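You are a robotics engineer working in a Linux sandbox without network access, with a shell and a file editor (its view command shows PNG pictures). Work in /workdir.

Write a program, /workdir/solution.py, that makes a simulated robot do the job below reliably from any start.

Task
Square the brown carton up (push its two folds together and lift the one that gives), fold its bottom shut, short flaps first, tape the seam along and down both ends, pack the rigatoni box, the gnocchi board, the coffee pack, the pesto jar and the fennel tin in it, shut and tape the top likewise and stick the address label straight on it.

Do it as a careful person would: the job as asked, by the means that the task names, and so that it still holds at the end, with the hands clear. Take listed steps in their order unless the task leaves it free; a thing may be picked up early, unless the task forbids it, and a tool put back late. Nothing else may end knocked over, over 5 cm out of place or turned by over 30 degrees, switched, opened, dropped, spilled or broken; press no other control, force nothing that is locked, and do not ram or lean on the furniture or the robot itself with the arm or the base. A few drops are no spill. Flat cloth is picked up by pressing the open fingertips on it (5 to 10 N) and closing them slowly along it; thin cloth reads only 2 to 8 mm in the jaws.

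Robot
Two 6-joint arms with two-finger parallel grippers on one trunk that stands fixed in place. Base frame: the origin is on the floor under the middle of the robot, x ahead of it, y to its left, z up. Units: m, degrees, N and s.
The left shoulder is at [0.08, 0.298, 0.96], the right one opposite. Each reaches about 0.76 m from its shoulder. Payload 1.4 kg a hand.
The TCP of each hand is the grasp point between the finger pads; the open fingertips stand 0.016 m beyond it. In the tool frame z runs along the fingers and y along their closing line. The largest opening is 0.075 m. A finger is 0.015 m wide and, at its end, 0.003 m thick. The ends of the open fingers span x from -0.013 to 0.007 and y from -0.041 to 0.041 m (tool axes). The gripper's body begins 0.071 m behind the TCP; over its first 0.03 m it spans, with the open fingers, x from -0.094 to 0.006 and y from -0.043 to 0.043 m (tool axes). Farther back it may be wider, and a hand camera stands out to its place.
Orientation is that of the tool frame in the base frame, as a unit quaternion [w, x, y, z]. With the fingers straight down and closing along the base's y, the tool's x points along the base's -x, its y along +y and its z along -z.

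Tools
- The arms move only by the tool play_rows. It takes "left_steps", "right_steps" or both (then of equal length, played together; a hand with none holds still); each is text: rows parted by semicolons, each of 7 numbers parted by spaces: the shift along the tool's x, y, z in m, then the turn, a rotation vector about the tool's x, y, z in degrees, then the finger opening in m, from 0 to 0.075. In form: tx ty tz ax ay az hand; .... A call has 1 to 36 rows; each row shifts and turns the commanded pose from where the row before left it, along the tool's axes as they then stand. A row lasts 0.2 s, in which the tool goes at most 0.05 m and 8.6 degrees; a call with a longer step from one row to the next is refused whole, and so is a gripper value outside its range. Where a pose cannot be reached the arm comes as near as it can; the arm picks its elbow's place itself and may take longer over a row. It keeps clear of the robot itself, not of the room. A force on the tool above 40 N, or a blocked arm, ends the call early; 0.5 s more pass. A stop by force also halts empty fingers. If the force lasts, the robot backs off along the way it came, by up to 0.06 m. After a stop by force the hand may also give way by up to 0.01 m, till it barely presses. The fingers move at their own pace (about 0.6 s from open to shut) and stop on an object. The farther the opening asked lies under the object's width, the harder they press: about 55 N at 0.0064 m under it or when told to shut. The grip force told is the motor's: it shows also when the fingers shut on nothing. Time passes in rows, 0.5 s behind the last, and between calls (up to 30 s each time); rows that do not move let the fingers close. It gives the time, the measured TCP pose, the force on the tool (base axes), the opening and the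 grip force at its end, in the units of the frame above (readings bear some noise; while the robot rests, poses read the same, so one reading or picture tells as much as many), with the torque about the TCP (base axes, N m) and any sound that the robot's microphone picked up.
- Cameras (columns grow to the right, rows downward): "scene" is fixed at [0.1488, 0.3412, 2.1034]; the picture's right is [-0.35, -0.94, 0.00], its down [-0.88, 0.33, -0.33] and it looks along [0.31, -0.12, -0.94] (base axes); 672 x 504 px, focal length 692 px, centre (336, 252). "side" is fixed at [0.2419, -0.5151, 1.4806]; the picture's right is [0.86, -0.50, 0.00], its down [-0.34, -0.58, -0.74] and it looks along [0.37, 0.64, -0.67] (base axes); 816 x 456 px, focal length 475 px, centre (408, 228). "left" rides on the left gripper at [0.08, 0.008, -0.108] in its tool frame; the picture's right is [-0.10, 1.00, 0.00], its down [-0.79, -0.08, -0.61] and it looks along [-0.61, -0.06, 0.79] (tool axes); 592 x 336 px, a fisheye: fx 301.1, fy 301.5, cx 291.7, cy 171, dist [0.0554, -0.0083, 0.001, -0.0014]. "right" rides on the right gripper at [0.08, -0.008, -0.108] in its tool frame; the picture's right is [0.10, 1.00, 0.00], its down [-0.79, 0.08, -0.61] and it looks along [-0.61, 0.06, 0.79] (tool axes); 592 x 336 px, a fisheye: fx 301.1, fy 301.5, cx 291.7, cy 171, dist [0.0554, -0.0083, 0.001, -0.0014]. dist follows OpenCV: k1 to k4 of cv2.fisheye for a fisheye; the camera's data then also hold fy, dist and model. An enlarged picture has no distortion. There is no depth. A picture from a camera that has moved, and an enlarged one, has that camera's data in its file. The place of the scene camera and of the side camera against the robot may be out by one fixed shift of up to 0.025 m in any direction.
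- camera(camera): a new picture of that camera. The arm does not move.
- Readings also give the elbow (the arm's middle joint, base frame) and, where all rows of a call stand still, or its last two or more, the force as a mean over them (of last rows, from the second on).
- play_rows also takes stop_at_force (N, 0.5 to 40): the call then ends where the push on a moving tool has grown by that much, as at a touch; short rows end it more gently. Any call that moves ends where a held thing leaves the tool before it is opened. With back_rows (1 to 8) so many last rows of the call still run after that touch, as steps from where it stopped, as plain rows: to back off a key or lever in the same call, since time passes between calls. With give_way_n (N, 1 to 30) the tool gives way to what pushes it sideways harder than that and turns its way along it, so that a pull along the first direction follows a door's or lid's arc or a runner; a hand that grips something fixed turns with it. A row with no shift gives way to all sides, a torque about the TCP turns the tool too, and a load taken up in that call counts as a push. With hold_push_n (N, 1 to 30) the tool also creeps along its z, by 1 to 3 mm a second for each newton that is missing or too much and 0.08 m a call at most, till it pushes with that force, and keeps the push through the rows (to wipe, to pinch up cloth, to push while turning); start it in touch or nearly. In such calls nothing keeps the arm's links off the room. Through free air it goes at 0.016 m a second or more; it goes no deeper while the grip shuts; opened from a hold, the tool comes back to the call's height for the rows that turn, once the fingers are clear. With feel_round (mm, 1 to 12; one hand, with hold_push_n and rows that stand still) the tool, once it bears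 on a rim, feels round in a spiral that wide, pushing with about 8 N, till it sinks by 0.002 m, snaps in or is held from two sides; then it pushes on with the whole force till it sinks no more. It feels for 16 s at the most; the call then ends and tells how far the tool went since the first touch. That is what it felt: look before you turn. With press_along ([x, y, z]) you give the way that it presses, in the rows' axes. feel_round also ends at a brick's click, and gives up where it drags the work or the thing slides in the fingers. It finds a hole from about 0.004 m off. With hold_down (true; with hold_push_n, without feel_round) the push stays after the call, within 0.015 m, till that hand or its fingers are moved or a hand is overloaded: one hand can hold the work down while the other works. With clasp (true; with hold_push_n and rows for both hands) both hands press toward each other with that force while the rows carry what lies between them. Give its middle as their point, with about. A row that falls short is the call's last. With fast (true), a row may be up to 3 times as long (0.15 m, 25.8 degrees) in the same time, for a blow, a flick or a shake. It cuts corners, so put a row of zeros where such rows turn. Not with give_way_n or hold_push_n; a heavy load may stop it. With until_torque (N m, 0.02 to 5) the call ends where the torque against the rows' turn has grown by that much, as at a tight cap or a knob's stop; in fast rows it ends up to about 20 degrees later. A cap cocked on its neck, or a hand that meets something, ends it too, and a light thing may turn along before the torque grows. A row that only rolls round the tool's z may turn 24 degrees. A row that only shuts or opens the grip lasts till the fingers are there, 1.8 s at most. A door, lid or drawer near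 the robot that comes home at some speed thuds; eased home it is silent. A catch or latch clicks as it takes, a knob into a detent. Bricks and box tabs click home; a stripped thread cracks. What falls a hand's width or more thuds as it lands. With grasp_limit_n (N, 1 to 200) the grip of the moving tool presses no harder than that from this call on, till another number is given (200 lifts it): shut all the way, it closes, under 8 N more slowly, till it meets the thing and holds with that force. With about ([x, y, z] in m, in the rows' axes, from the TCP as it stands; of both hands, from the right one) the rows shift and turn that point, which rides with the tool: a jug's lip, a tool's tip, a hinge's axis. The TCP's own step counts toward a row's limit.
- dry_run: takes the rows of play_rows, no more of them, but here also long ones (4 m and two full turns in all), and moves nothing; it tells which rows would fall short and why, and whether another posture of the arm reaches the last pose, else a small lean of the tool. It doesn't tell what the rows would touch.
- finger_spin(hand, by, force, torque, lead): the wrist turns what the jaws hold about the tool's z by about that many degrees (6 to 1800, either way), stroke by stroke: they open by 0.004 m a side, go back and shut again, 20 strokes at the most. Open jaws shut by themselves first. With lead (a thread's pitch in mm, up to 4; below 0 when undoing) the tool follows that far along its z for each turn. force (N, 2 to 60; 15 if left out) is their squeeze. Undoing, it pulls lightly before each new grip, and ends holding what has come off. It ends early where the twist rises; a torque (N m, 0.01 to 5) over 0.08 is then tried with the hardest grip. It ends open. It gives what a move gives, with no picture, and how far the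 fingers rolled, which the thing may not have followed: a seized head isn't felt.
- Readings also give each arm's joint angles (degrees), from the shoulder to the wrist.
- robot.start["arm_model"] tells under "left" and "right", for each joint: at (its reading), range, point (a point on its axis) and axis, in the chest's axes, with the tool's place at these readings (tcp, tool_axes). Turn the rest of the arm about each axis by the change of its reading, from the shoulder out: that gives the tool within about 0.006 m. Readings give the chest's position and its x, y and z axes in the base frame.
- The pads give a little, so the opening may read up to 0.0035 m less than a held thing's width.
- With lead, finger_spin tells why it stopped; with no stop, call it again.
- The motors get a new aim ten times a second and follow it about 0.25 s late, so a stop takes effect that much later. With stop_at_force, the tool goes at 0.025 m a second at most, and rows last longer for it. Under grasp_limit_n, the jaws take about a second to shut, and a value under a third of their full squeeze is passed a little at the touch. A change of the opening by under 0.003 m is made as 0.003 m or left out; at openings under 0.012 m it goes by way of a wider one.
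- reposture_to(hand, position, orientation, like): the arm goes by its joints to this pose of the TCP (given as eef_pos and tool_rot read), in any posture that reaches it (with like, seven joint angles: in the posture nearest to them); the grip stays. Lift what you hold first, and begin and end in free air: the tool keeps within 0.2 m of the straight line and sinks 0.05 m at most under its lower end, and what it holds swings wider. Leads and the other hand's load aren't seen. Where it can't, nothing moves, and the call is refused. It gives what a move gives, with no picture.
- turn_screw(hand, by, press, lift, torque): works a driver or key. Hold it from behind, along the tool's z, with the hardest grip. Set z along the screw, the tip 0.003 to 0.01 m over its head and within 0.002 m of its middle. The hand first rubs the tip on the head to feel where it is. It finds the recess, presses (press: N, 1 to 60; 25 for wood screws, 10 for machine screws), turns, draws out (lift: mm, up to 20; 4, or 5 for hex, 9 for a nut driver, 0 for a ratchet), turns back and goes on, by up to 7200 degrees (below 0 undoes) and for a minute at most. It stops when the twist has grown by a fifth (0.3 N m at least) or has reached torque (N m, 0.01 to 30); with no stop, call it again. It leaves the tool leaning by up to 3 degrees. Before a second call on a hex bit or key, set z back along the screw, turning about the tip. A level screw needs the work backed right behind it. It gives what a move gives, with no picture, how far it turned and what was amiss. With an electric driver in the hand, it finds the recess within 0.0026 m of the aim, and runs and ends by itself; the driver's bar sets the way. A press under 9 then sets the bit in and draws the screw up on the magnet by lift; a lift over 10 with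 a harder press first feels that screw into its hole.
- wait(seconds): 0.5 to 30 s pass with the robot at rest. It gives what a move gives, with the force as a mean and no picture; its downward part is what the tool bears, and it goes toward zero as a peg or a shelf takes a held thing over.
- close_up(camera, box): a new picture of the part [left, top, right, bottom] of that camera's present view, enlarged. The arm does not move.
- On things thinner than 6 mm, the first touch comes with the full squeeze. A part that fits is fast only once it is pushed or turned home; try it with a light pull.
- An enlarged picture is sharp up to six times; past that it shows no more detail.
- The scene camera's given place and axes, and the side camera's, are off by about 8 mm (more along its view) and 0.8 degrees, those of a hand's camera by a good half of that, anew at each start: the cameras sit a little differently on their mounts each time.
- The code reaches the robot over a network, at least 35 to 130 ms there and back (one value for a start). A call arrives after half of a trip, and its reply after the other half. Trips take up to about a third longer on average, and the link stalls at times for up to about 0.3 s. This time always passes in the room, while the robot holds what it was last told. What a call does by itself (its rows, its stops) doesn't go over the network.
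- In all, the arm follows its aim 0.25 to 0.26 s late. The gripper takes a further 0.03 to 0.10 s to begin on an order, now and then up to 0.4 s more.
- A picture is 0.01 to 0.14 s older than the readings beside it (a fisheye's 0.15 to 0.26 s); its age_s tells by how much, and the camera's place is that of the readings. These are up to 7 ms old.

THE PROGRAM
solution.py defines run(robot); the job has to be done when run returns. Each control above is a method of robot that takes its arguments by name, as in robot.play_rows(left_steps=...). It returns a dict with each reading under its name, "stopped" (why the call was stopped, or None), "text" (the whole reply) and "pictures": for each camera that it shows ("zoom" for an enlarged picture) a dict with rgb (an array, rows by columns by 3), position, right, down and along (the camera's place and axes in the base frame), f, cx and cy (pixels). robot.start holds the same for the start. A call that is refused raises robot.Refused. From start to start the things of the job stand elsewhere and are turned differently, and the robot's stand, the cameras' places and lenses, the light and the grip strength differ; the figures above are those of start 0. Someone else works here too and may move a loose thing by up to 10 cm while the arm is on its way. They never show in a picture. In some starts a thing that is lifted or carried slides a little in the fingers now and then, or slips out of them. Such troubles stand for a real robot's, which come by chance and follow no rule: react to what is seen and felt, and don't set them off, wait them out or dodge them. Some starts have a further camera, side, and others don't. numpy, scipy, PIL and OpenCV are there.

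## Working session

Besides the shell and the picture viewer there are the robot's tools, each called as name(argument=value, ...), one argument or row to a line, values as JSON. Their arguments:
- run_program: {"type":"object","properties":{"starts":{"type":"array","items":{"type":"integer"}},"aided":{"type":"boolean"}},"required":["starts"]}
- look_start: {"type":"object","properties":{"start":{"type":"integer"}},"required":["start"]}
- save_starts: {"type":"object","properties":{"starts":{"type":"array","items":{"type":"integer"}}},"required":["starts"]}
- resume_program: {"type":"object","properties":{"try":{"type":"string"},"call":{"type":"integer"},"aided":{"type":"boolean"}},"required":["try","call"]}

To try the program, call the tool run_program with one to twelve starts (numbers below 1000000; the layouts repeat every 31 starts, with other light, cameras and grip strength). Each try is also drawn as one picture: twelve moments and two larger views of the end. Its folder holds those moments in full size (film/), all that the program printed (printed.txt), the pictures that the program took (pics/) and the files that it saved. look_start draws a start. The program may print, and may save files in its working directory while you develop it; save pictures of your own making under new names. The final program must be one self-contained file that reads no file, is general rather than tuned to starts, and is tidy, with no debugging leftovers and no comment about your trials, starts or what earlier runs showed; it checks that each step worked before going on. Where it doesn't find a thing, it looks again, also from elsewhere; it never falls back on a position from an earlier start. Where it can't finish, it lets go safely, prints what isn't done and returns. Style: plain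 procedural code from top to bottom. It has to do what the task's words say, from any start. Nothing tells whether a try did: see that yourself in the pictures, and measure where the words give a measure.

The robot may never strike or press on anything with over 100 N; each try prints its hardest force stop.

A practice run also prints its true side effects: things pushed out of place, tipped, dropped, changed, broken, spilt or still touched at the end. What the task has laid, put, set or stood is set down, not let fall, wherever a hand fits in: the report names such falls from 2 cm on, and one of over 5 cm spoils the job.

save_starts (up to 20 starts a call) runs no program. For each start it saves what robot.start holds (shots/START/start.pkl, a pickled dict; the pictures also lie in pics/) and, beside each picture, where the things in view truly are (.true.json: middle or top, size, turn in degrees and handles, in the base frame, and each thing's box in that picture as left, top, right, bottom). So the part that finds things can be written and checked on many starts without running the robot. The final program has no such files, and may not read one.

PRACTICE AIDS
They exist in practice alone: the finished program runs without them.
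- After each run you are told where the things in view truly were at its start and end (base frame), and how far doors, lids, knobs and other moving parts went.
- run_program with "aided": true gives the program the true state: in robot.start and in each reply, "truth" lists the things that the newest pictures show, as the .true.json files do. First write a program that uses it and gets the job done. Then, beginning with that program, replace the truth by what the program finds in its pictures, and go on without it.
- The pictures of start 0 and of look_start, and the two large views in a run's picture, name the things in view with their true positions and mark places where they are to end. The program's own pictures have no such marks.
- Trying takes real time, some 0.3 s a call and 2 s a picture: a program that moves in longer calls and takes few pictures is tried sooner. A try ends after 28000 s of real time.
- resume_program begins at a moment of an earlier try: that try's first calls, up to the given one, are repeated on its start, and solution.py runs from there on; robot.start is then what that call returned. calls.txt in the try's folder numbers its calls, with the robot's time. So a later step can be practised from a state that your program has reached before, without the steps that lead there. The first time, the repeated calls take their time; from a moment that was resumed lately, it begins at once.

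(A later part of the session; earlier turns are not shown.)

run_program(
  starts=[33,49,50,51,52,54,55,56,57,58,60,61],
  aided=true,
)

```text
start 33: the program ran to its end; ended at 1110 s after 584 calls; force stops 0; side effects: none; picture: runs/062_start33/film.png
truly, at the start (base frame, m): brown carton middle [0.456, -0.049, 0.742], turned -77.0 degrees; rigatoni box middle [0.374, 0.235, 0.761], turned 13.0 degrees; brown carton inside top [0.408, -0.061, 0.828], turned -77.0 degrees; gnocchi board middle [0.398, 0.373, 0.748], turned -45.0 degrees; coffee pack middle [0.521, 0.235, 0.76], turned -77.0 degrees; pesto jar middle [0.655, 0.243, 0.766], turned 39.0 degrees; fennel tin middle [0.527, 0.429, 0.76], turned 86.0 degrees; address label middle [0.735, -0.213, 0.815], turned -58.0 degrees; brown carton right bottom flap middle [0.411, -0.27, 0.745], turned to -0.0 degrees (shut 90.0, open 0.0); red tape gun middle [0.489, -0.416, 0.769], turned 10.0 degrees; brown carton back bottom flap middle [0.399, -0.237, 0.752], turned to 0.0 degrees (shut 90.0, open 0.0); brown carton left bottom flap middle [0.355, -0.037, 0.749], turned to 0.0 degrees (shut 90.0, open 0.0); brown carton left wall middle [0.448, -0.015, 0.749], turned to 2.0 degrees (shut 90.0, open 0.0); brown carton back wall middle [0.496, -0.214, 0.752], turned to 178.0 degrees (shut 90.0, open 0.0); brown carton front bottom flap middle [0.36, -0.072, 0.742], turned to 0.0 degrees (shut 90.0, open 0.0); brown carton left top flap middle [0.54, 0.007, 0.749], turned to 0.0 degrees (shut 90.0, open 0.0)
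truly, at the end (base frame, m): brown carton middle [0.548, -0.058, 0.797], turned -104.0 degrees; rigatoni box middle [0.507, -0.074, 0.768], turned -106.0 degrees; brown carton inside top [0.464, -0.037, 0.748], turned -104.0 degrees; gnocchi board middle [0.438, -0.057, 0.755], turned -103.0 degrees; coffee pack middle [0.438, -0.055, 0.783], turned -103.0 degrees; pesto jar middle [0.459, 0.029, 0.774], turned 71.0 degrees; fennel tin middle [0.525, 0.014, 0.767], turned 16.0 degrees; address label middle [0.5, -0.048, 0.855], turned -14.0 degrees; brown carton right top flap middle [0.445, -0.114, 0.849], turned to 89.9 degrees (shut 90.0, open 0.0); brown carton right wall middle [0.435, -0.156, 0.797], turned to 89.6 degrees (shut 90.0, open 0.0); brown carton back top flap middle [0.421, -0.028, 0.853], turned to 90.2 degrees (shut 90.0, open 0.0); brown carton back wall middle [0.379, -0.018, 0.797], turned to 90.4 degrees (shut 90.0, open 0.0); brown carton right bottom flap middle [0.445, -0.114, 0.745], turned to 89.7 degrees (shut 90.0, open 0.0); brown carton left top flap middle [0.483, 0.039, 0.849], turned to 89.9 degrees (shut 90.0, open 0.0); brown carton left wall middle [0.493, 0.081, 0.797], turned to 89.6 degrees (shut 90.0, open 0.0); brown carton front top flap middle [0.506, -0.048, 0.853], turned to 90.2 degrees (shut 90.0, open 0.0)
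truly, parts that move: brown carton right bottom flap turns from 90 (shut) to 0 (open) degrees: -0 at the start, -0.1 to 117.5 on the way, 89.7 at the end; brown carton back bottom flap turns from 90 (shut) to 0 (open) degrees: 0 at the start, 0 to 90.3 on the way, 90 at the end; brown carton left bottom flap turns from 90 (shut) to 0 (open) degrees: 0 at the start, 0 to 116.5 on the way, 89.7 at the end; brown carton left wall turns from 90 (shut) to 0 (open) degrees: 2 at the start, 2 to 135 on the way, 89.6 at the end; brown carton back wall turns from 90 (shut) to 0 (open) degrees: 178 at the start, 45 to 178 on the way, 90.4 at the end; brown carton front bottom flap turns from 90 (shut) to 0 (open) degrees: 0 at the start, 0 to 90.3 on the way, 90 at the end; brown carton left top flap turns from 90 (shut) to 0 (open) degrees: 0 at the start, 0 to 116.8 on the way, 89.9 at the end; brown carton front top flap turns from 90 (shut) to 0 (open) degrees: 0 at the start, -9.8 to 90.3 on the way, 90.2 at the end
Stopped: the gnocchi board is not in the jaws

start 49: the program ran to its end; ended at 1278 s after 694 calls; force stops 1, the hardest at 44 N; side effects: none; picture: runs/062_start49/film.png
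truly, at the start (base frame, m): brown carton middle [0.36, -0.045, 0.742], turned -90.0 degrees; rigatoni box middle [0.329, 0.349, 0.761], turned -4.0 degrees; brown carton inside top [0.31, -0.045, 0.828], turned -90.0 degrees; gnocchi board middle [0.406, 0.44, 0.748], turned -10.0 degrees; coffee pack middle [0.46, 0.283, 0.76], turned 2.0 degrees; pesto jar middle [0.551, 0.265, 0.766], turned -76.0 degrees; fennel tin middle [0.335, 0.117, 0.76], turned -124.0 degrees; address label middle [0.585, -0.3, 0.815], turned -90.0 degrees; brown carton left bottom flap middle [0.265, -0.01, 0.749], turned to 0.0 degrees (shut 90.0, open 0.0); brown carton front bottom flap middle [0.261, -0.045, 0.742], turned to 0.0 degrees (shut 90.0, open 0.0); brown carton left wall middle [0.36, -0.01, 0.749], turned to 2.0 degrees (shut 90.0, open 0.0); brown carton back bottom flap middle [0.261, -0.215, 0.752], turned to 0.0 degrees (shut 90.0, open 0.0); brown carton back wall middle [0.36, -0.215, 0.752], turned to 178.0 degrees (shut 90.0, open 0.0); brown carton left top flap middle [0.455, -0.01, 0.749], turned to 0.0 degrees (shut 90.0, open 0.0); brown carton front top flap middle [0.459, -0.045, 0.742], turned to 0.0 degrees (shut 90.0, open 0.0); brown carton right bottom flap middle [0.265, -0.25, 0.745], turned to -0.0 degrees (shut 90.0, open 0.0)
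truly, at the end (base frame, m): brown carton middle [0.531, -0.069, 0.797], turned -106.0 degrees; rigatoni box middle [0.488, -0.083, 0.768], turned -109.0 degrees; brown carton inside top [0.448, -0.045, 0.748], turned -106.0 degrees; pesto jar middle [0.444, 0.021, 0.774], turned -48.0 degrees; fennel tin middle [0.509, 0.005, 0.767], turned -79.0 degrees; address label middle [0.585, -0.3, 0.815], turned -90.0 degrees; brown carton right wall middle [0.414, -0.162, 0.797], turned to 89.7 degrees (shut 90.0, open 0.0); brown carton right top flap middle [0.426, -0.121, 0.849], turned to 89.9 degrees (shut 90.0, open 0.0); brown carton back top flap middle [0.406, -0.033, 0.853], turned to 90.2 degrees (shut 90.0, open 0.0); red tape gun middle [0.395, -0.466, 0.769], turned 7.0 degrees; brown carton back wall middle [0.365, -0.021, 0.797], turned to 90.3 degrees (shut 90.0, open 0.0); brown carton right bottom flap middle [0.426, -0.121, 0.745], turned to 89.7 degrees (shut 90.0, open 0.0); brown carton left top flap middle [0.47, 0.03, 0.849], turned to 89.9 degrees (shut 90.0, open 0.0); brown carton front top flap middle [0.49, -0.057, 0.853], turned to 90.2 degrees (shut 90.0, open 0.0); brown carton left wall middle [0.482, 0.072, 0.797], turned to 89.7 degrees (shut 90.0, open 0.0); brown carton back bottom flap middle [0.406, -0.033, 0.742], turned to 90.0 degrees (shut 90.0, open 0.0)
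truly, parts that move: brown carton left bottom flap turns from 90 (shut) to 0 (open) degrees: 0 at the start, 0 to 117.3 on the way, 89.7 at the end; brown carton front bottom flap turns from 90 (shut) to 0 (open) degrees: 0 at the start, 0 to 90.3 on the way, 90 at the end; brown carton left wall turns from 90 (shut) to 0 (open) degrees: 2 at the start, 2 to 135 on the way, 89.7 at the end; brown carton back bottom flap turns from 90 (shut) to 0 (open) degrees: 0 at the start, 0 to 90.3 on the way, 90 at the end; brown carton back wall turns from 90 (shut) to 0 (open) degrees: 178 at the start, 45 to 178 on the way, 90.3 at the end; brown carton left top flap turns from 90 (shut) to 0 (open) degrees: 0 at the start, 0 to 116 on the way, 89.9 at the end; brown carton front top flap turns from 90 (shut) to 0 (open) degrees: 0 at the start, -10.5 to 90.3 on the way, 90.2 at the end; brown carton right bottom flap turns from 90 (shut) to 0 (open) degrees: -0 at the start, -0 to 119.1 on the way, 89.7 at the end
Stopped: the coffee pack is not where it was seen
Stopped: stopped in row 13 (left hand): the force on the tool passed its limit at 44 N (the readings are from after the stop); the commanded pose is now the measured one
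Not sure: the tape holds, but it is not seen all along the seam and down both ends.
Stopped: the label is still on its feeder
Stopped: the label is still on its feeder
Stopped: the label is still on its feeder
Stopped: the label is still on its feeder
Not done (the label is not seen straight on the carton): sticking the label on.

start 50: the program ran to its end; ended at 239 s after 140 calls; force stops 0; side effects: none; picture: runs/062_start50/film.png
truly, at the start (base frame, m): brown carton middle [0.387, -0.101, 0.742], turned -88.0 degrees; rigatoni box middle [0.342, 0.201, 0.761], turned -9.0 degrees; brown carton inside top [0.337, -0.102, 0.828], turned -88.0 degrees; gnocchi board middle [0.309, 0.349, 0.748], turned -131.0 degrees; coffee pack middle [0.464, 0.226, 0.76], turned -64.0 degrees; pesto jar middle [0.282, 0.121, 0.766], turned -96.0 degrees; fennel tin middle [0.44, 0.347, 0.76], turned -88.0 degrees; address label middle [0.587, -0.339, 0.815], turned -85.0 degrees; red tape gun middle [0.339, -0.516, 0.769], turned 10.0 degrees; brown carton right bottom flap middle [0.3, -0.309, 0.745], turned to -0.0 degrees (shut 90.0, open 0.0); brown carton back bottom flap middle [0.294, -0.274, 0.752], turned to 0.0 degrees (shut 90.0, open 0.0); brown carton right wall middle [0.394, -0.306, 0.745], turned to 2.0 degrees (shut 90.0, open 0.0); brown carton left bottom flap middle [0.291, -0.069, 0.749], turned to 0.0 degrees (shut 90.0, open 0.0); brown carton back wall middle [0.393, -0.27, 0.752], turned to 178.0 degrees (shut 90.0, open 0.0); brown carton left wall middle [0.386, -0.066, 0.749], turned to 2.0 degrees (shut 90.0, open 0.0); brown carton front bottom flap middle [0.288, -0.104, 0.742], turned to 0.0 degrees (shut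 90.0, open 0.0)
truly, at the end (base frame, m): brown carton middle [0.356, -0.006, 0.742], turned -88.0 degrees; rigatoni box middle [0.344, 0.209, 0.761], turned -17.0 degrees; brown carton inside top [0.306, -0.008, 0.828], turned -88.0 degrees; gnocchi board middle [0.309, 0.349, 0.748], turned -131.0 degrees; coffee pack middle [0.465, 0.226, 0.76], turned -63.0 degrees; pesto jar middle [0.272, 0.179, 0.766], turned -97.0 degrees; fennel tin middle [0.44, 0.347, 0.76], turned -88.0 degrees; address label middle [0.587, -0.339, 0.815], turned -85.0 degrees; brown carton right bottom flap middle [0.267, -0.214, 0.745], turned to -0.1 degrees (shut 90.0, open 0.0); brown carton back bottom flap middle [0.262, -0.179, 0.751], turned to 0.4 degrees (shut 90.0, open 0.0); brown carton right wall middle [0.362, -0.211, 0.745], turned to 2.0 degrees (shut 90.0, open 0.0); brown carton back wall middle [0.361, -0.176, 0.752], turned to 178.0 degrees (shut 90.0, open 0.0); brown carton left bottom flap middle [0.26, 0.026, 0.748], turned to 0.3 degrees (shut 90.0, open 0.0); red tape gun middle [0.339, -0.516, 0.769], turned 10.0 degrees; brown carton front bottom flap middle [0.257, -0.009, 0.742], turned to 0.0 degrees (shut 90.0, open 0.0); brown carton right top flap middle [0.457, -0.208, 0.745], turned to 0.0 degrees (shut 90.0, open 0.0)
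truly, parts that move: brown carton right bottom flap turns from 90 (shut) to 0 (open) degrees: -0 at the start, -0.1 to -0 on the way, -0.1 at the end; brown carton back bottom flap turns from 90 (shut) to 0 (open) degrees: 0 at the start, 0 to 0.4 on the way, 0.4 at the end; brown carton right wall turns from 90 (shut) to 0 (open) degrees: 2 at the start, 2 to 2 on the way, 2 at the end; brown carton left bottom flap turns from 90 (shut) to 0 (open) degrees: 0 at the start, 0 to 0.3 on the way, 0.3 at the end; brown carton back wall turns from 90 (shut) to 0 (open) degrees: 178 at the start, 178 to 178 on the way, 178 at the end; brown carton left wall turns from 90 (shut) to 0 (open) degrees: 2 at the start, 2 to 2 on the way, 2 at the end; brown carton front bottom flap turns from 90 (shut) to 0 (open) degrees: 0 at the start, 0 to 0.1 on the way, 0 at the end; brown carton left top flap turns from 90 (shut) to 0 (open) degrees: 0 at the start, 0 to 0.3 on the way, 0.2 at the end
Not done (the folds do not give): squaring the carton up, standing it bottom up, folding the bottom, taping the bottom, turning it over, packing, folding the top, taping the top, sticking the label on.

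start 51: the program ran to its end; ended at 1014 s after 541 calls; force stops 0; side effects: none; picture: runs/062_start51/film.png
truly, at the start (base frame, m): brown carton middle [0.397, -0.064, 0.742], turned -87.0 degrees; rigatoni box middle [0.472, 0.361, 0.761], turned -157.0 degrees; brown carton inside top [0.347, -0.067, 0.828], turned -87.0 degrees; gnocchi board middle [0.634, 0.377, 0.748], turned 40.0 degrees; coffee pack middle [0.542, 0.191, 0.76], turned -38.0 degrees; pesto jar middle [0.416, 0.158, 0.766], turned 30.0 degrees; fennel tin middle [0.338, 0.26, 0.76], turned -136.0 degrees; address label middle [0.724, -0.283, 0.815], turned -59.0 degrees; brown carton left bottom flap middle [0.3, -0.034, 0.749], turned to 0.0 degrees (shut 90.0, open 0.0); brown carton front bottom flap middle [0.298, -0.069, 0.742], turned to 0.0 degrees (shut 90.0, open 0.0); brown carton left wall middle [0.395, -0.029, 0.749], turned to 2.0 degrees (shut 90.0, open 0.0); brown carton back bottom flap middle [0.307, -0.239, 0.752], turned to 0.0 degrees (shut 90.0, open 0.0); brown carton left top flap middle [0.49, -0.024, 0.749], turned to 0.0 degrees (shut 90.0, open 0.0); brown carton back wall middle [0.406, -0.234, 0.752], turned to 178.0 degrees (shut 90.0, open 0.0); brown carton right bottom flap middle [0.313, -0.274, 0.745], turned to -0.0 degrees (shut 90.0, open 0.0); brown carton front top flap middle [0.495, -0.059, 0.742], turned to 0.0 degrees (shut 90.0, open 0.0)
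truly, at the end (base frame, m): brown carton middle [0.543, -0.063, 0.797], turned -103.0 degrees; rigatoni box middle [0.502, -0.081, 0.768], turned 76.0 degrees; brown carton inside top [0.459, -0.044, 0.748], turned -103.0 degrees; gnocchi board middle [0.435, -0.061, 0.794], turned -103.0 degrees; coffee pack middle [0.434, -0.063, 0.766], turned -103.0 degrees; pesto jar middle [0.453, 0.022, 0.774], turned 53.0 degrees; fennel tin middle [0.521, 0.009, 0.767], turned -124.0 degrees; address label middle [0.496, -0.052, 0.855], turned -12.0 degrees; brown carton right top flap middle [0.441, -0.121, 0.849], turned to 89.9 degrees (shut 90.0, open 0.0); brown carton right wall middle [0.431, -0.163, 0.797], turned to 89.8 degrees (shut 90.0, open 0.0); brown carton back top flap middle [0.416, -0.035, 0.853], turned to 90.2 degrees (shut 90.0, open 0.0); brown carton back wall middle [0.374, -0.025, 0.797], turned to 90.2 degrees (shut 90.0, open 0.0); brown carton right bottom flap middle [0.441, -0.121, 0.745], turned to 89.7 degrees (shut 90.0, open 0.0); brown carton left top flap middle [0.476, 0.032, 0.849], turned to 89.9 degrees (shut 90.0, open 0.0); brown carton left wall middle [0.486, 0.075, 0.797], turned to 89.8 degrees (shut 90.0, open 0.0); brown carton front top flap middle [0.501, -0.054, 0.853], turned to 90.2 degrees (shut 90.0, open 0.0)
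truly, parts that move: brown carton left bottom flap turns from 90 (shut) to 0 (open) degrees: 0 at the start, 0 to 114.8 on the way, 89.7 at the end; brown carton front bottom flap turns from 90 (shut) to 0 (open) degrees: 0 at the start, 0 to 90.3 on the way, 90 at the end; brown carton left wall turns from 90 (shut) to 0 (open) degrees: 2 at the start, 2 to 135 on the way, 89.8 at the end; brown carton back bottom flap turns from 90 (shut) to 0 (open) degrees: 0 at the start, 0 to 90.3 on the way, 90 at the end; brown carton left top flap turns from 90 (shut) to 0 (open) degrees: 0 at the start, 0 to 114.1 on the way, 89.9 at the end; brown carton back wall turns from 90 (shut) to 0 (open) degrees: 178 at the start, 45 to 178 on the way, 90.2 at the end; brown carton right bottom flap turns from 90 (shut) to 0 (open) degrees: -0 at the start, -0 to 118.7 on the way, 89.7 at the end; brown carton front top flap turns from 90 (shut) to 0 (open) degrees: 0 at the start, 0 to 90.3 on the way, 90.2 at the end

start 52: the program ran to its end; ended at 1117 s after 563 calls; force stops 0; side effects: none; picture: runs/062_start52/film.png
truly, at the start (base frame, m): brown carton middle [0.436, -0.048, 0.742], turned -87.0 degrees; rigatoni box middle [0.373, 0.263, 0.761], turned -119.0 degrees; brown carton inside top [0.387, -0.051, 0.828], turned -87.0 degrees; gnocchi board middle [0.563, 0.336, 0.748], turned 122.0 degrees; coffee pack middle [0.486, 0.206, 0.76], turned 66.0 degrees; pesto jar middle [0.362, 0.143, 0.766], turned 112.0 degrees; fennel tin middle [0.593, 0.21, 0.76], turned -52.0 degrees; address label middle [0.71, -0.301, 0.815], turned -91.0 degrees; brown carton front bottom flap middle [0.337, -0.053, 0.742], turned to 0.0 degrees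 (shut 90.0, open 0.0); brown carton back bottom flap middle [0.347, -0.223, 0.752], turned to 0.0 degrees (shut 90.0, open 0.0); brown carton left bottom flap middle [0.339, -0.018, 0.749], turned to 0.0 degrees (shut 90.0, open 0.0); brown carton back wall middle [0.446, -0.217, 0.752], turned to 178.0 degrees (shut 90.0, open 0.0); brown carton left wall middle [0.434, -0.013, 0.749], turned to 2.0 degrees (shut 90.0, open 0.0); brown carton front top flap middle [0.535, -0.042, 0.742], turned to 0.0 degrees (shut 90.0, open 0.0); brown carton back top flap middle [0.544, -0.212, 0.752], turned to 0.0 degrees (shut 90.0, open 0.0); brown carton left top flap middle [0.529, -0.007, 0.749], turned to 0.0 degrees (shut 90.0, open 0.0)
truly, at the end (base frame, m): brown carton middle [0.549, -0.037, 0.797], turned -101.0 degrees; rigatoni box middle [0.505, -0.052, 0.768], turned -102.0 degrees; gnocchi board middle [0.44, -0.038, 0.794], turned -101.0 degrees; address label middle [0.507, -0.033, 0.855], turned -11.0 degrees; brown carton right top flap middle [0.45, -0.099, 0.849], turned to 89.9 degrees (shut 90.0, open 0.0); brown carton right wall middle [0.442, -0.141, 0.797], turned to 89.8 degrees (shut 90.0, open 0.0); brown carton back top flap middle [0.421, -0.014, 0.853], turned to 90.1 degrees (shut 90.0, open 0.0); brown carton back wall middle [0.379, -0.006, 0.797], turned to 90.2 degrees (shut 90.0, open 0.0); red tape gun middle [0.435, -0.463, 0.769], turned 11.0 degrees; brown carton left top flap middle [0.478, 0.056, 0.849], turned to 89.9 degrees (shut 90.0, open 0.0); brown carton left wall middle [0.486, 0.098, 0.797], turned to 89.8 degrees (shut 90.0, open 0.0); brown carton front top flap middle [0.507, -0.029, 0.853], turned to 90.2 degrees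 (shut 90.0, open 0.0)
truly, parts that move: brown carton front bottom flap turns from 90 (shut) to 0 (open) degrees: 0 at the start, 0 to 90.3 on the way, 90 at the end; brown carton back bottom flap turns from 90 (shut) to 0 (open) degrees: 0 at the start, 0 to 90.3 on the way, 90 at the end; brown carton left bottom flap turns from 90 (shut) to 0 (open) degrees: 0 at the start, 0 to 117.2 on the way, 89.7 at the end; brown carton back wall turns from 90 (shut) to 0 (open) degrees: 178 at the start, 45 to 178 on the way, 90.2 at the end; brown carton left wall turns from 90 (shut) to 0 (open) degrees: 2 at the start, 2 to 135 on the way, 89.8 at the end; brown carton front top flap turns from 90 (shut) to 0 (open) degrees: 0 at the start, -9.5 to 90.3 on the way, 90.2 at the end; brown carton back top flap turns from 90 (shut) to 0 (open) degrees: 0 at the start, -13.6 to 90.3 on the way, 90.1 at the end; brown carton left top flap turns from 90 (shut) to 0 (open) degrees: 0 at the start, 0 to 118.3 on the way, 89.9 at the end

start 54: the program ran to its end; ended at 1155 s after 596 calls; force stops 0; side effects: none; picture: runs/062_start54/film.png
truly, at the start (base frame, m): brown carton middle [0.393, -0.043, 0.742], turned -73.0 degrees; rigatoni box middle [0.575, 0.179, 0.761], turned -2.0 degrees; brown carton inside top [0.346, -0.057, 0.828], turned -73.0 degrees; gnocchi board middle [0.608, 0.323, 0.748], turned -105.0 degrees; coffee pack middle [0.618, -0.011, 0.76], turned 81.0 degrees; pesto jar middle [0.336, 0.407, 0.766], turned -47.0 degrees; fennel tin middle [0.37, 0.191, 0.76], turned 125.0 degrees; address label middle [0.669, -0.318, 0.815], turned -73.0 degrees; brown carton front bottom flap middle [0.299, -0.072, 0.742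], turned to 0.0 degrees (shut 90.0, open 0.0); brown carton left bottom flap middle [0.292, -0.037, 0.749], turned to 0.0 degrees (shut 90.0, open 0.0); brown carton left wall middle [0.383, -0.009, 0.749], turned to 2.0 degrees (shut 90.0, open 0.0); brown carton back bottom flap middle [0.349, -0.234, 0.752], turned to 0.0 degrees (shut 90.0, open 0.0); brown carton back wall middle [0.443, -0.205, 0.752], turned to 178.0 degrees (shut 90.0, open 0.0); brown carton right bottom flap middle [0.363, -0.267, 0.745], turned to -0.0 degrees (shut 90.0, open 0.0); brown carton left top flap middle [0.474, 0.019, 0.749], turned to 0.0 degrees (shut 90.0, open 0.0); brown carton front top flap middle [0.488, -0.014, 0.742], turned to 0.0 degrees (shut 90.0, open 0.0)
truly, at the end (base frame, m): brown carton middle [0.543, -0.055, 0.797], turned -102.0 degrees; rigatoni box middle [0.498, -0.075, 0.768], turned -104.0 degrees; brown carton inside top [0.458, -0.036, 0.748], turned -102.0 degrees; gnocchi board middle [0.429, -0.059, 0.755], turned -102.0 degrees; coffee pack middle [0.43, -0.054, 0.783], turned 78.0 degrees; fennel tin middle [0.516, 0.02, 0.767], turned 143.0 degrees; address label middle [0.495, -0.039, 0.855], turned -12.0 degrees; brown carton right top flap middle [0.441, -0.113, 0.849], turned to 89.9 degrees (shut 90.0, open 0.0); brown carton right wall middle [0.432, -0.156, 0.797], turned to 89.5 degrees (shut 90.0, open 0.0); brown carton back top flap middle [0.415, -0.028, 0.853], turned to 90.2 degrees (shut 90.0, open 0.0); brown carton back wall middle [0.373, -0.019, 0.797], turned to 90.5 degrees (shut 90.0, open 0.0); brown carton right bottom flap middle [0.441, -0.113, 0.745], turned to 89.7 degrees (shut 90.0, open 0.0); red tape gun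 middle [0.45, -0.443, 0.769], turned 5.0 degrees; brown carton left top flap middle [0.475, 0.04, 0.849], turned to 89.9 degrees (shut 90.0, open 0.0); brown carton left wall middle [0.484, 0.082, 0.797], turned to 89.5 degrees (shut 90.0, open 0.0); brown carton front top flap middle [0.501, -0.045, 0.853], turned to 90.2 degrees (shut 90.0, open 0.0)
truly, parts that move: brown carton front bottom flap turns from 90 (shut) to 0 (open) degrees: 0 at the start, 0 to 90.3 on the way, 90 at the end; brown carton left bottom flap turns from 90 (shut) to 0 (open) degrees: 0 at the start, 0 to 115.5 on the way, 89.7 at the end; brown carton left wall turns from 90 (shut) to 0 (open) degrees: 2 at the start, 2 to 135 on the way, 89.5 at the end; brown carton back bottom flap turns from 90 (shut) to 0 (open) degrees: 0 at the start, 0 to 90.3 on the way, 90 at the end; brown carton back wall turns from 90 (shut) to 0 (open) degrees: 178 at the start, 45 to 178 on the way, 90.5 at the end; brown carton right bottom flap turns from 90 (shut) to 0 (open) degrees: -0 at the start, -0 to 118 on the way, 89.7 at the end; brown carton left top flap turns from 90 (shut) to 0 (open) degrees: 0 at the start, 0 to 117.5 on the way, 89.9 at the end; brown carton front top flap turns from 90 (shut) to 0 (open) degrees: 0 at the start, 0 to 90.3 on the way, 90.2 at the end
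Stopped: the coffee pack is not where it was seen

start 55: the program ran to its end; ended at 333 s after 201 calls; force stops 0; side effects: none; picture: runs/062_start55/film.png
truly, at the start (base frame, m): brown carton middle [0.336, -0.022, 0.742], turned -95.0 degrees; rigatoni box middle [0.288, 0.162, 0.761], turned 180.0 degrees; brown carton inside top [0.286, -0.018, 0.828], turned -95.0 degrees; gnocchi board middle [0.227, 0.324, 0.748], turned 111.0 degrees; coffee pack middle [0.508, 0.192, 0.76], turned -92.0 degrees; pesto jar middle [0.487, 0.321, 0.766], turned 31.0 degrees; fennel tin middle [0.337, 0.309, 0.76], turned -9.0 degrees; address label middle [0.566, -0.269, 0.815], turned -75.0 degrees; brown carton back wall middle [0.32, -0.191, 0.752], turned to 178.0 degrees (shut 90.0, open 0.0); brown carton left wall middle [0.339, 0.013, 0.749], turned to 2.0 degrees (shut 90.0, open 0.0); brown carton front bottom flap middle [0.237, -0.013, 0.742], turned to 0.0 degrees (shut 90.0, open 0.0); brown carton back bottom flap middle [0.222, -0.182, 0.752], turned to 0.0 degrees (shut 90.0, open 0.0); brown carton left bottom flap middle [0.244, 0.021, 0.749], turned to 0.0 degrees (shut 90.0, open 0.0); brown carton front top flap middle [0.434, -0.031, 0.742], turned to 0.0 degrees (shut 90.0, open 0.0); brown carton back top flap middle [0.419, -0.2, 0.752], turned to 0.0 degrees (shut 90.0, open 0.0); brown carton right wall middle [0.317, -0.226, 0.745], turned to 2.0 degrees (shut 90.0, open 0.0)
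truly, at the end (base frame, m): brown carton middle [0.356, -0.179, 0.881], turned -37.0 degrees; rigatoni box middle [0.295, 0.212, 0.761], turned 177.0 degrees; brown carton inside top [0.409, -0.11, 0.931], turned -37.0 degrees; gnocchi board middle [0.227, 0.324, 0.748], turned 111.0 degrees; coffee pack middle [0.512, 0.212, 0.76], turned -94.0 degrees; pesto jar middle [0.487, 0.321, 0.766], turned 31.0 degrees; fennel tin middle [0.337, 0.309, 0.76], turned -9.0 degrees; address label middle [0.566, -0.269, 0.815], turned -75.0 degrees; red tape gun middle [0.339, -0.416, 0.769], turned 10.0 degrees; brown carton front top flap middle [0.357, -0.179, 0.783], turned to 0.5 degrees (shut 90.0, open 0.0); brown carton left bottom flap middle [0.347, -0.062, 0.935], turned to 87.6 degrees (shut 90.0, open 0.0); brown carton back bottom flap middle [0.442, -0.069, 0.963], turned to 52.5 degrees (shut 90.0, open 0.0); brown carton front bottom flap middle [0.377, -0.152, 0.964], turned to 52.2 degrees (shut 90.0, open 0.0); brown carton left wall middle [0.313, -0.036, 0.881], turned to 89.7 degrees (shut 90.0, open 0.0); brown carton right top flap middle [0.505, -0.184, 0.787], turned to 1.4 degrees (shut 90.0, open 0.0); brown carton right wall middle [0.506, -0.184, 0.881], turned to 89.7 degrees (shut 90.0, open 0.0)
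truly, parts that move: brown carton back wall turns from 90 (shut) to 0 (open) degrees: 178 at the start, 45 to 178 on the way, 90.3 at the end; brown carton left wall turns from 90 (shut) to 0 (open) degrees: 2 at the start, 2 to 135 on the way, 89.7 at the end; brown carton front bottom flap turns from 90 (shut) to 0 (open) degrees: 0 at the start, 0 to 90.3 on the way, 52.2 at the end; brown carton back bottom flap turns from 90 (shut) to 0 (open) degrees: 0 at the start, 0 to 90.3 on the way, 52.5 at the end; brown carton left bottom flap turns from 90 (shut) to 0 (open) degrees: 0 at the start, -0.2 to 117 on the way, 87.6 at the end; brown carton front top flap turns from 90 (shut) to 0 (open) degrees: 0 at the start, 0 to 0.8 on the way, 0.5 at the end; brown carton back top flap turns from 90 (shut) to 0 (open) degrees: 0 at the start, -3.1 to 2.1 on the way, -0.4 at the end; brown carton right wall turns from 90 (shut) to 0 (open) degrees: 2 at the start, 2 to 135 on the way, 89.7 at the end
Stopped: out of reach
Stopped: out of reach
Not done (out of reach): taping the bottom, turning it over, packing, folding the top, taping the top, sticking the label on.
Stopped: out of reach

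start 56: the program ran to its end; ended at 1136 s after 594 calls; force stops 0; side effects: none; picture: runs/062_start56/film.png
truly, at the start (base frame, m): brown carton middle [0.469, -0.008, 0.742], turned -76.0 degrees; rigatoni box middle [0.406, 0.342, 0.761], turned 80.0 degrees; brown carton inside top [0.421, -0.02, 0.828], turned -76.0 degrees; gnocchi board middle [0.588, 0.366, 0.748], turned -26.0 degrees; coffee pack middle [0.719, -0.004, 0.76], turned -43.0 degrees; pesto jar middle [0.738, 0.326, 0.766], turned -153.0 degrees; fennel tin middle [0.692, 0.145, 0.76], turned 159.0 degrees; address label middle [0.793, -0.253, 0.815], turned -65.0 degrees; brown carton left bottom flap middle [0.369, 0.004, 0.749], turned to 0.0 degrees (shut 90.0, open 0.0); brown carton front bottom flap middle [0.373, -0.031, 0.742], turned to 0.0 degrees (shut 90.0, open 0.0); brown carton left wall middle [0.461, 0.026, 0.749], turned to 2.0 degrees (shut 90.0, open 0.0); brown carton back bottom flap middle [0.413, -0.196, 0.752], turned to 0.0 degrees (shut 90.0, open 0.0); brown carton left top flap middle [0.553, 0.049, 0.749], turned to 0.0 degrees (shut 90.0, open 0.0); brown carton front top flap middle [0.565, 0.015, 0.742], turned to 0.0 degrees (shut 90.0, open 0.0); brown carton back wall middle [0.509, -0.173, 0.752], turned to 178.0 degrees (shut 90.0, open 0.0); brown carton back top flap middle [0.605, -0.15, 0.752], turned to 0.0 degrees (shut 90.0, open 0.0)
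truly, at the end (base frame, m): brown carton middle [0.532, -0.057, 0.797], turned -104.0 degrees; rigatoni box middle [0.49, -0.074, 0.768], turned -105.0 degrees; brown carton inside top [0.448, -0.036, 0.748], turned -104.0 degrees; gnocchi board middle [0.42, -0.057, 0.755], turned -103.0 degrees; coffee pack middle [0.422, -0.053, 0.783], turned -103.0 degrees; pesto jar middle [0.44, 0.034, 0.774], turned -121.0 degrees; fennel tin middle [0.506, 0.022, 0.767], turned -154.0 degrees; address label middle [0.487, -0.043, 0.855], turned -13.0 degrees; brown carton right top flap middle [0.429, -0.113, 0.849], turned to 89.9 degrees (shut 90.0, open 0.0); brown carton right wall middle [0.419, -0.155, 0.797], turned to 89.8 degrees (shut 90.0, open 0.0); brown carton back top flap middle [0.405, -0.026, 0.853], turned to 90.2 degrees (shut 90.0, open 0.0); brown carton back wall middle [0.363, -0.016, 0.797], turned to 90.2 degrees (shut 90.0, open 0.0); brown carton left top flap middle [0.466, 0.04, 0.849], turned to 89.9 degrees (shut 90.0, open 0.0); brown carton left wall middle [0.477, 0.082, 0.797], turned to 89.8 degrees (shut 90.0, open 0.0); brown carton front top flap middle [0.49, -0.047, 0.853], turned to 90.2 degrees (shut 90.0, open 0.0); brown carton back bottom flap middle [0.405, -0.026, 0.742], turned to 90.0 degrees (shut 90.0, open 0.0)
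truly, parts that move: brown carton left bottom flap turns from 90 (shut) to 0 (open) degrees: 0 at the start, 0 to 111.2 on the way, 89.7 at the end; brown carton front bottom flap turns from 90 (shut) to 0 (open) degrees: 0 at the start, 0 to 90.3 on the way, 90 at the end; brown carton left wall turns from 90 (shut) to 0 (open) degrees: 2 at the start, 2 to 135 on the way, 89.8 at the end; brown carton back bottom flap turns from 90 (shut) to 0 (open) degrees: 0 at the start, 0 to 90.3 on the way, 90 at the end; brown carton left top flap turns from 90 (shut) to 0 (open) degrees: 0 at the start, 0 to 120 on the way, 89.9 at the end; brown carton front top flap turns from 90 (shut) to 0 (open) degrees: 0 at the start, -8.1 to 90.3 on the way, 90.2 at the end; brown carton back wall turns from 90 (shut) to 0 (open) degrees: 178 at the start, 45 to 178 on the way, 90.2 at the end; brown carton back top flap turns from 90 (shut) to 0 (open) degrees: 0 at the start, -12.2 to 90.3 on the way, 90.2 at the end
Stopped: the pesto jar is not where it was seen

start 57: the program ran to its end; ended at 463 s after 260 calls; force stops 0; side effects: none; picture: runs/062_start57/film.png
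truly, at the start (base frame, m): brown carton middle [0.356, -0.133, 0.742], turned -74.0 degrees; rigatoni box middle [0.506, 0.095, 0.761], turned 82.0 degrees; brown carton inside top [0.309, -0.147, 0.828], turned -74.0 degrees; gnocchi board middle [0.457, 0.339, 0.748], turned 0.0 degrees; coffee pack middle [0.462, 0.222, 0.76], turned -164.0 degrees; pesto jar middle [0.365, 0.134, 0.766], turned -124.0 degrees; fennel tin middle [0.348, 0.237, 0.76], turned -154.0 degrees; address label middle [0.698, -0.339, 0.815], turned -104.0 degrees; brown carton left wall middle [0.347, -0.099, 0.749], turned to 2.0 degrees (shut 90.0, open 0.0); brown carton left bottom flap middle [0.255, -0.126, 0.749], turned to 0.0 degrees (shut 90.0, open 0.0); brown carton front bottom flap middle [0.262, -0.16, 0.742], turned to 0.0 degrees (shut 90.0, open 0.0); brown carton left top flap middle [0.438, -0.072, 0.749], turned to 0.0 degrees (shut 90.0, open 0.0); brown carton front top flap middle [0.451, -0.105, 0.742], turned to 0.0 degrees (shut 90.0, open 0.0); brown carton back wall middle [0.404, -0.296, 0.752], turned to 178.0 degrees (shut 90.0, open 0.0); brown carton back bottom flap middle [0.309, -0.323, 0.752], turned to 0.0 degrees (shut 90.0, open 0.0); brown carton back top flap middle [0.499, -0.268, 0.752], turned to 0.0 degrees (shut 90.0, open 0.0)
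truly, at the end (base frame, m): brown carton middle [0.357, -0.104, 0.881], turned -92.0 degrees; rigatoni box middle [0.506, 0.097, 0.761], turned 82.0 degrees; brown carton inside top [0.443, -0.107, 0.931], turned -92.0 degrees; gnocchi board middle [0.457, 0.339, 0.748], turned 0.0 degrees; coffee pack middle [0.462, 0.222, 0.76], turned -164.0 degrees; pesto jar middle [0.365, 0.134, 0.766], turned -124.0 degrees; fennel tin middle [0.348, 0.237, 0.76], turned -154.0 degrees; address label middle [0.698, -0.339, 0.815], turned -104.0 degrees; brown carton front bottom flap middle [0.4, -0.106, 0.937], turned to 90.2 degrees (shut 90.0, open 0.0); brown carton right bottom flap middle [0.441, -0.186, 0.933], turned to 90.0 degrees (shut 90.0, open 0.0); brown carton right wall middle [0.44, -0.229, 0.881], turned to 89.8 degrees (shut 90.0, open 0.0); brown carton front top flap middle [0.357, -0.104, 0.783], turned to -0.1 degrees (shut 90.0, open 0.0); brown carton right top flap middle [0.44, -0.229, 0.787], turned to 0.0 degrees (shut 90.0, open 0.0); brown carton back bottom flap middle [0.487, -0.109, 0.937], turned to 90.2 degrees (shut 90.0, open 0.0); brown carton left bottom flap middle [0.446, -0.029, 0.933], turned to 90.0 degrees (shut 90.0, open 0.0); brown carton left wall middle [0.447, 0.015, 0.881], turned to 89.8 degrees (shut 90.0, open 0.0)
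truly, parts that move: brown carton left wall turns from 90 (shut) to 0 (open) degrees: 2 at the start, 2 to 135 on the way, 89.8 at the end; brown carton left bottom flap turns from 90 (shut) to 0 (open) degrees: 0 at the start, 0 to 112 on the way, 90 at the end; brown carton front bottom flap turns from 90 (shut) to 0 (open) degrees: 0 at the start, 0 to 90.3 on the way, 90.2 at the end; brown carton left top flap turns from 90 (shut) to 0 (open) degrees: 0 at the start, 0 to 1.9 on the way, 1.2 at the end; brown carton front top flap turns from 90 (shut) to 0 (open) degrees: 0 at the start, -0.1 to 1.2 on the way, -0.1 at the end; brown carton back wall turns from 90 (shut) to 0 (open) degrees: 178 at the start, 45 to 178 on the way, 90.2 at the end; brown carton back bottom flap turns from 90 (shut) to 0 (open) degrees: 0 at the start, 0 to 90.3 on the way, 90.2 at the end; brown carton back top flap turns from 90 (shut) to 0 (open) degrees: 0 at the start, -2.3 to 2.2 on the way, 2.2 at the end
Not done (bare): taping the bottom, turning it over, packing, folding the top, taping the top, sticking the label on.

start 58: the program ran to its end; ended at 1542 s after 819 calls; force stops 1, the hardest at 40 N; side effects: none; picture: runs/062_start58/film.png
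truly, at the start (base frame, m): brown carton middle [0.446, 0.032, 0.742], turned -84.0 degrees; rigatoni box middle [0.296, 0.36, 0.761], turned 91.0 degrees; brown carton inside top [0.397, 0.027, 0.828], turned -84.0 degrees; gnocchi board middle [0.637, 0.423, 0.748], turned 78.0 degrees; coffee pack middle [0.454, 0.433, 0.76], turned 168.0 degrees; pesto jar middle [0.468, 0.221, 0.766], turned 53.0 degrees; fennel tin middle [0.305, 0.22, 0.76], turned -64.0 degrees; address label middle [0.724, -0.201, 0.815], turned -115.0 degrees; brown carton front bottom flap middle [0.348, 0.022, 0.742], turned to 0.0 degrees (shut 90.0, open 0.0); brown carton left bottom flap middle [0.348, 0.057, 0.749], turned to 0.0 degrees (shut 90.0, open 0.0); brown carton back bottom flap middle [0.365, -0.147, 0.752], turned to 0.0 degrees (shut 90.0, open 0.0); brown carton right bottom flap middle [0.373, -0.181, 0.745], turned to -0.0 degrees (shut 90.0, open 0.0); brown carton left wall middle [0.442, 0.067, 0.749], turned to 2.0 degrees (shut 90.0, open 0.0); brown carton back wall middle [0.463, -0.137, 0.752], turned to 178.0 degrees (shut 90.0, open 0.0); brown carton right wall middle [0.467, -0.172, 0.745], turned to 2.0 degrees (shut 90.0, open 0.0); brown carton left top flap middle [0.537, 0.077, 0.749], turned to 0.0 degrees (shut 90.0, open 0.0)
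truly, at the end (base frame, m): brown carton middle [0.493, 0.006, 0.797], turned -107.0 degrees; rigatoni box middle [0.447, -0.008, 0.768], turned -107.0 degrees; brown carton inside top [0.41, 0.03, 0.748], turned -107.0 degrees; gnocchi board middle [0.393, 0.017, 0.794], turned -105.0 degrees; coffee pack middle [0.383, 0.013, 0.766], turned 74.0 degrees; pesto jar middle [0.408, 0.101, 0.774], turned 88.0 degrees; fennel tin middle [0.473, 0.084, 0.767], turned -51.0 degrees; address label middle [0.787, -0.279, 0.815], turned -142.0 degrees; brown carton back wall middle [0.326, 0.055, 0.797], turned to 90.1 degrees (shut 90.0, open 0.0); brown carton back top flap middle [0.368, 0.043, 0.853], turned to 90.2 degrees (shut 90.0, open 0.0); brown carton right wall middle [0.375, -0.086, 0.797], turned to 89.9 degrees (shut 90.0, open 0.0); brown carton right top flap middle [0.387, -0.045, 0.849], turned to 89.9 degrees (shut 90.0, open 0.0); brown carton left top flap middle [0.432, 0.106, 0.849], turned to 89.9 degrees (shut 90.0, open 0.0); brown carton left wall middle [0.444, 0.147, 0.797], turned to 89.9 degrees (shut 90.0, open 0.0); red tape gun middle [0.45, -0.417, 0.769], turned 12.0 degrees; brown carton back bottom flap middle [0.368, 0.043, 0.742], turned to 90.0 degrees (shut 90.0, open 0.0)
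truly, parts that move: brown carton front bottom flap turns from 90 (shut) to 0 (open) degrees: 0 at the start, 0 to 90.3 on the way, 90 at the end; brown carton left bottom flap turns from 90 (shut) to 0 (open) degrees: 0 at the start, 0 to 115 on the way, 89.7 at the end; brown carton back bottom flap turns from 90 (shut) to 0 (open) degrees: 0 at the start, 0 to 90.3 on the way, 90 at the end; brown carton right bottom flap turns from 90 (shut) to 0 (open) degrees: -0 at the start, -0 to 116.9 on the way, 89.7 at the end; brown carton left wall turns from 90 (shut) to 0 (open) degrees: 2 at the start, 2 to 135 on the way, 89.9 at the end; brown carton back wall turns from 90 (shut) to 0 (open) degrees: 178 at the start, 45 to 178 on the way, 90.1 at the end; brown carton right wall turns from 90 (shut) to 0 (open) degrees: 2 at the start, 2 to 135 on the way, 89.9 at the end; brown carton left top flap turns from 90 (shut) to 0 (open) degrees: 0 at the start, 0 to 111.2 on the way, 89.9 at the end
Stopped: the tape is not cut
Stopped: the gnocchi board is not where it was seen
Stopped: stopped in row 4 (left hand): the force on the tool passed its limit at 40 N (the readings are from after the stop); the commanded pose is now the measured one
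Stopped: the gnocchi board is not where it was seen
Stopped: the jaws have caught the label's feeder
Stopped: the jaws have caught the label's feeder
Stopped: the jaws have caught the label's feeder
Stopped: the jaws have caught the label's feeder
Not done (the label is not seen straight on the carton): sticking the label on.

start 60: the program ran to its end; ended at 1128 s after 581 calls; force stops 0; side effects: none; picture: runs/062_start60/film.png
truly, at the start (base frame, m): brown carton middle [0.404, -0.083, 0.742], turned -91.0 degrees; rigatoni box middle [0.388, 0.302, 0.761], turned -100.0 degrees; brown carton inside top [0.354, -0.082, 0.828], turned -91.0 degrees; gnocchi board middle [0.571, 0.216, 0.748], turned -112.0 degrees; coffee pack middle [0.373, 0.167, 0.76], turned -128.0 degrees; pesto jar middle [0.623, -0.036, 0.766], turned 113.0 degrees; fennel tin middle [0.344, 0.425, 0.76], turned -180.0 degrees; address label middle [0.691, -0.286, 0.815], turned -99.0 degrees; brown carton front bottom flap middle [0.305, -0.082, 0.742], turned to 0.0 degrees (shut 90.0, open 0.0); brown carton left bottom flap middle [0.309, -0.046, 0.749], turned to 0.0 degrees (shut 90.0, open 0.0); brown carton back bottom flap middle [0.303, -0.251, 0.752], turned to 0.0 degrees (shut 90.0, open 0.0); brown carton left wall middle [0.404, -0.048, 0.749], turned to 2.0 degrees (shut 90.0, open 0.0); brown carton back wall middle [0.402, -0.253, 0.752], turned to 178.0 degrees (shut 90.0, open 0.0); brown carton front top flap middle [0.503, -0.084, 0.742], turned to 0.0 degrees (shut 90.0, open 0.0); brown carton left top flap middle [0.499, -0.049, 0.749], turned to 0.0 degrees (shut 90.0, open 0.0); brown carton back top flap middle [0.501,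 -0.254, 0.752], turned to 0.0 degrees (shut 90.0, open 0.0)
truly, at the end (base frame, m): brown carton middle [0.557, -0.009, 0.797], turned -104.0 degrees; rigatoni box middle [0.509, -0.024, 0.768], turned 77.0 degrees; brown carton inside top [0.473, 0.012, 0.748], turned -104.0 degrees; gnocchi board middle [0.444, -0.005, 0.795], turned 77.0 degrees; coffee pack middle [0.444, -0.004, 0.766], turned 77.0 degrees; pesto jar middle [0.467, 0.086, 0.774], turned -167.0 degrees; fennel tin middle [0.53, 0.075, 0.767], turned 123.0 degrees; address label middle [0.511, 0.013, 0.855], turned -14.0 degrees; brown carton right wall middle [0.443, -0.106, 0.797], turned to 89.8 degrees (shut 90.0, open 0.0); brown carton back wall middle [0.389, 0.033, 0.797], turned to 90.2 degrees (shut 90.0, open 0.0); brown carton right top flap middle [0.454, -0.064, 0.849], turned to 89.9 degrees (shut 90.0, open 0.0); brown carton back top flap middle [0.431, 0.023, 0.853], turned to 90.2 degrees (shut 90.0, open 0.0); brown carton left top flap middle [0.492, 0.089, 0.849], turned to 89.9 degrees (shut 90.0, open 0.0); red tape gun middle [0.447, -0.467, 0.769], turned 25.0 degrees; brown carton left wall middle [0.503, 0.13, 0.797], turned to 89.8 degrees (shut 90.0, open 0.0)
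truly, parts that move: brown carton front bottom flap turns from 90 (shut) to 0 (open) degrees: 0 at the start, 0 to 90.3 on the way, 90 at the end; brown carton left bottom flap turns from 90 (shut) to 0 (open) degrees: 0 at the start, 0 to 115.1 on the way, 89.7 at the end; brown carton back bottom flap turns from 90 (shut) to 0 (open) degrees: 0 at the start, 0 to 90.3 on the way, 90 at the end; brown carton left wall turns from 90 (shut) to 0 (open) degrees: 2 at the start, 2 to 135 on the way, 89.8 at the end; brown carton back wall turns from 90 (shut) to 0 (open) degrees: 178 at the start, 45 to 178 on the way, 90.2 at the end; brown carton front top flap turns from 90 (shut) to 0 (open) degrees: 0 at the start, -8.3 to 90.3 on the way, 90.2 at the end; brown carton left top flap turns from 90 (shut) to 0 (open) degrees: 0 at the start, 0 to 119.7 on the way, 89.9 at the end; brown carton back top flap turns from 90 (shut) to 0 (open) degrees: 0 at the start, -13 to 90.3 on the way, 90.2 at the end
Stopped: the pesto jar is not where it was seen
Stopped: stopped in row 20 (right hand): the held thing left the tool; the commanded pose is now the measured one

start 61: the program ran to its end; ended at 560 s after 296 calls; force stops 0; side effects: none; picture: runs/062_start61/film.png
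truly, at the start (base frame, m): rigatoni box middle [0.328, 0.179, 0.761], turned -66.0 degrees; brown carton inside top [0.471, 0.046, 0.828], turned -126.0 degrees; gnocchi board middle [0.453, 0.261, 0.748], turned -84.0 degrees; coffee pack middle [0.513, 0.439, 0.76], turned -73.0 degrees; pesto jar middle [0.626, 0.262, 0.766], turned 22.0 degrees; fennel tin middle [0.542, 0.287, 0.76], turned 83.0 degrees; address label middle [0.599, -0.22, 0.815], turned -90.0 degrees; red tape gun middle [0.439, -0.416, 0.769], turned 10.0 degrees; brown carton left bottom flap middle [0.455, 0.102, 0.749], turned to 0.0 degrees (shut 90.0, open 0.0); brown carton front bottom flap middle [0.431, 0.076, 0.742], turned to 0.0 degrees (shut 90.0, open 0.0); brown carton left wall middle [0.531, 0.045, 0.749], turned to 2.0 degrees (shut 90.0, open 0.0); brown carton right top flap middle [0.465, -0.204, 0.745], turned to -0.0 degrees (shut 90.0, open 0.0); brown carton back bottom flap middle [0.33, -0.061, 0.752], turned to 0.0 degrees (shut 90.0, open 0.0); brown carton right wall middle [0.389, -0.148, 0.745], turned to 2.0 degrees (shut 90.0, open 0.0); brown carton back top flap middle [0.489, -0.178, 0.752], turned to 0.0 degrees (shut 90.0, open 0.0); brown carton back wall middle [0.41, -0.12, 0.752], turned to 178.0 degrees (shut 90.0, open 0.0)
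truly, at the end (base frame, m): brown carton middle [0.509, -0.177, 0.797], turned -92.0 degrees; rigatoni box middle [0.303, 0.179, 0.761], turned -84.0 degrees; brown carton inside top [0.423, -0.174, 0.748], turned -92.0 degrees; gnocchi board middle [0.45, 0.273, 0.748], turned -90.0 degrees; coffee pack middle [0.513, 0.439, 0.76], turned -73.0 degrees; pesto jar middle [0.626, 0.262, 0.766], turned 22.0 degrees; fennel tin middle [0.542, 0.287, 0.76], turned 83.0 degrees; address label middle [0.599, -0.221, 0.815], turned -89.0 degrees; brown carton back top flap middle [0.337, -0.172, 0.896], turned to 1.1 degrees (shut 90.0, open 0.0); brown carton right top flap middle [0.419, -0.296, 0.892], turned to 0.8 degrees (shut 90.0, open 0.0); brown carton back wall middle [0.336, -0.172, 0.797], turned to 90.1 degrees (shut 90.0, open 0.0); brown carton right wall middle [0.419, -0.296, 0.797], turned to 89.9 degrees (shut 90.0, open 0.0); brown carton back bottom flap middle [0.379, -0.173, 0.742], turned to 90.2 degrees (shut 90.0, open 0.0); brown carton right bottom flap middle [0.42, -0.253, 0.746], turned to 89.9 degrees (shut 90.0, open 0.0); brown carton left top flap middle [0.426, -0.054, 0.892], turned to 1.2 degrees (shut 90.0, open 0.0); brown carton front top flap middle [0.509, -0.177, 0.896], turned to 0.1 degrees (shut 90.0, open 0.0)
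truly, parts that move: brown carton left bottom flap turns from 90 (shut) to 0 (open) degrees: 0 at the start, -0.1 to 120.1 on the way, 89.9 at the end; brown carton front bottom flap turns from 90 (shut) to 0 (open) degrees: 0 at the start, 0 to 90.3 on the way, 90.2 at the end; brown carton left wall turns from 90 (shut) to 0 (open) degrees: 2 at the start, 2 to 135 on the way, 89.9 at the end; brown carton right top flap turns from 90 (shut) to 0 (open) degrees: -0 at the start, -4.4 to 12 on the way, 0.8 at the end; brown carton back bottom flap turns from 90 (shut) to 0 (open) degrees: 0 at the start, 0 to 90.3 on the way, 90.2 at the end; brown carton right wall turns from 90 (shut) to 0 (open) degrees: 2 at the start, 2 to 135 on the way, 89.9 at the end; brown carton back top flap turns from 90 (shut) to 0 (open) degrees: 0 at the start, -2.5 to 1.5 on the way, 1.1 at the end; brown carton back wall turns from 90 (shut) to 0 (open) degrees: 178 at the start, 45 to 178 on the way, 90.1 at the end
Not done (the carton is not to be seen as it should stand): turning it over, packing, folding the top, taping the top, sticking the label on.
```

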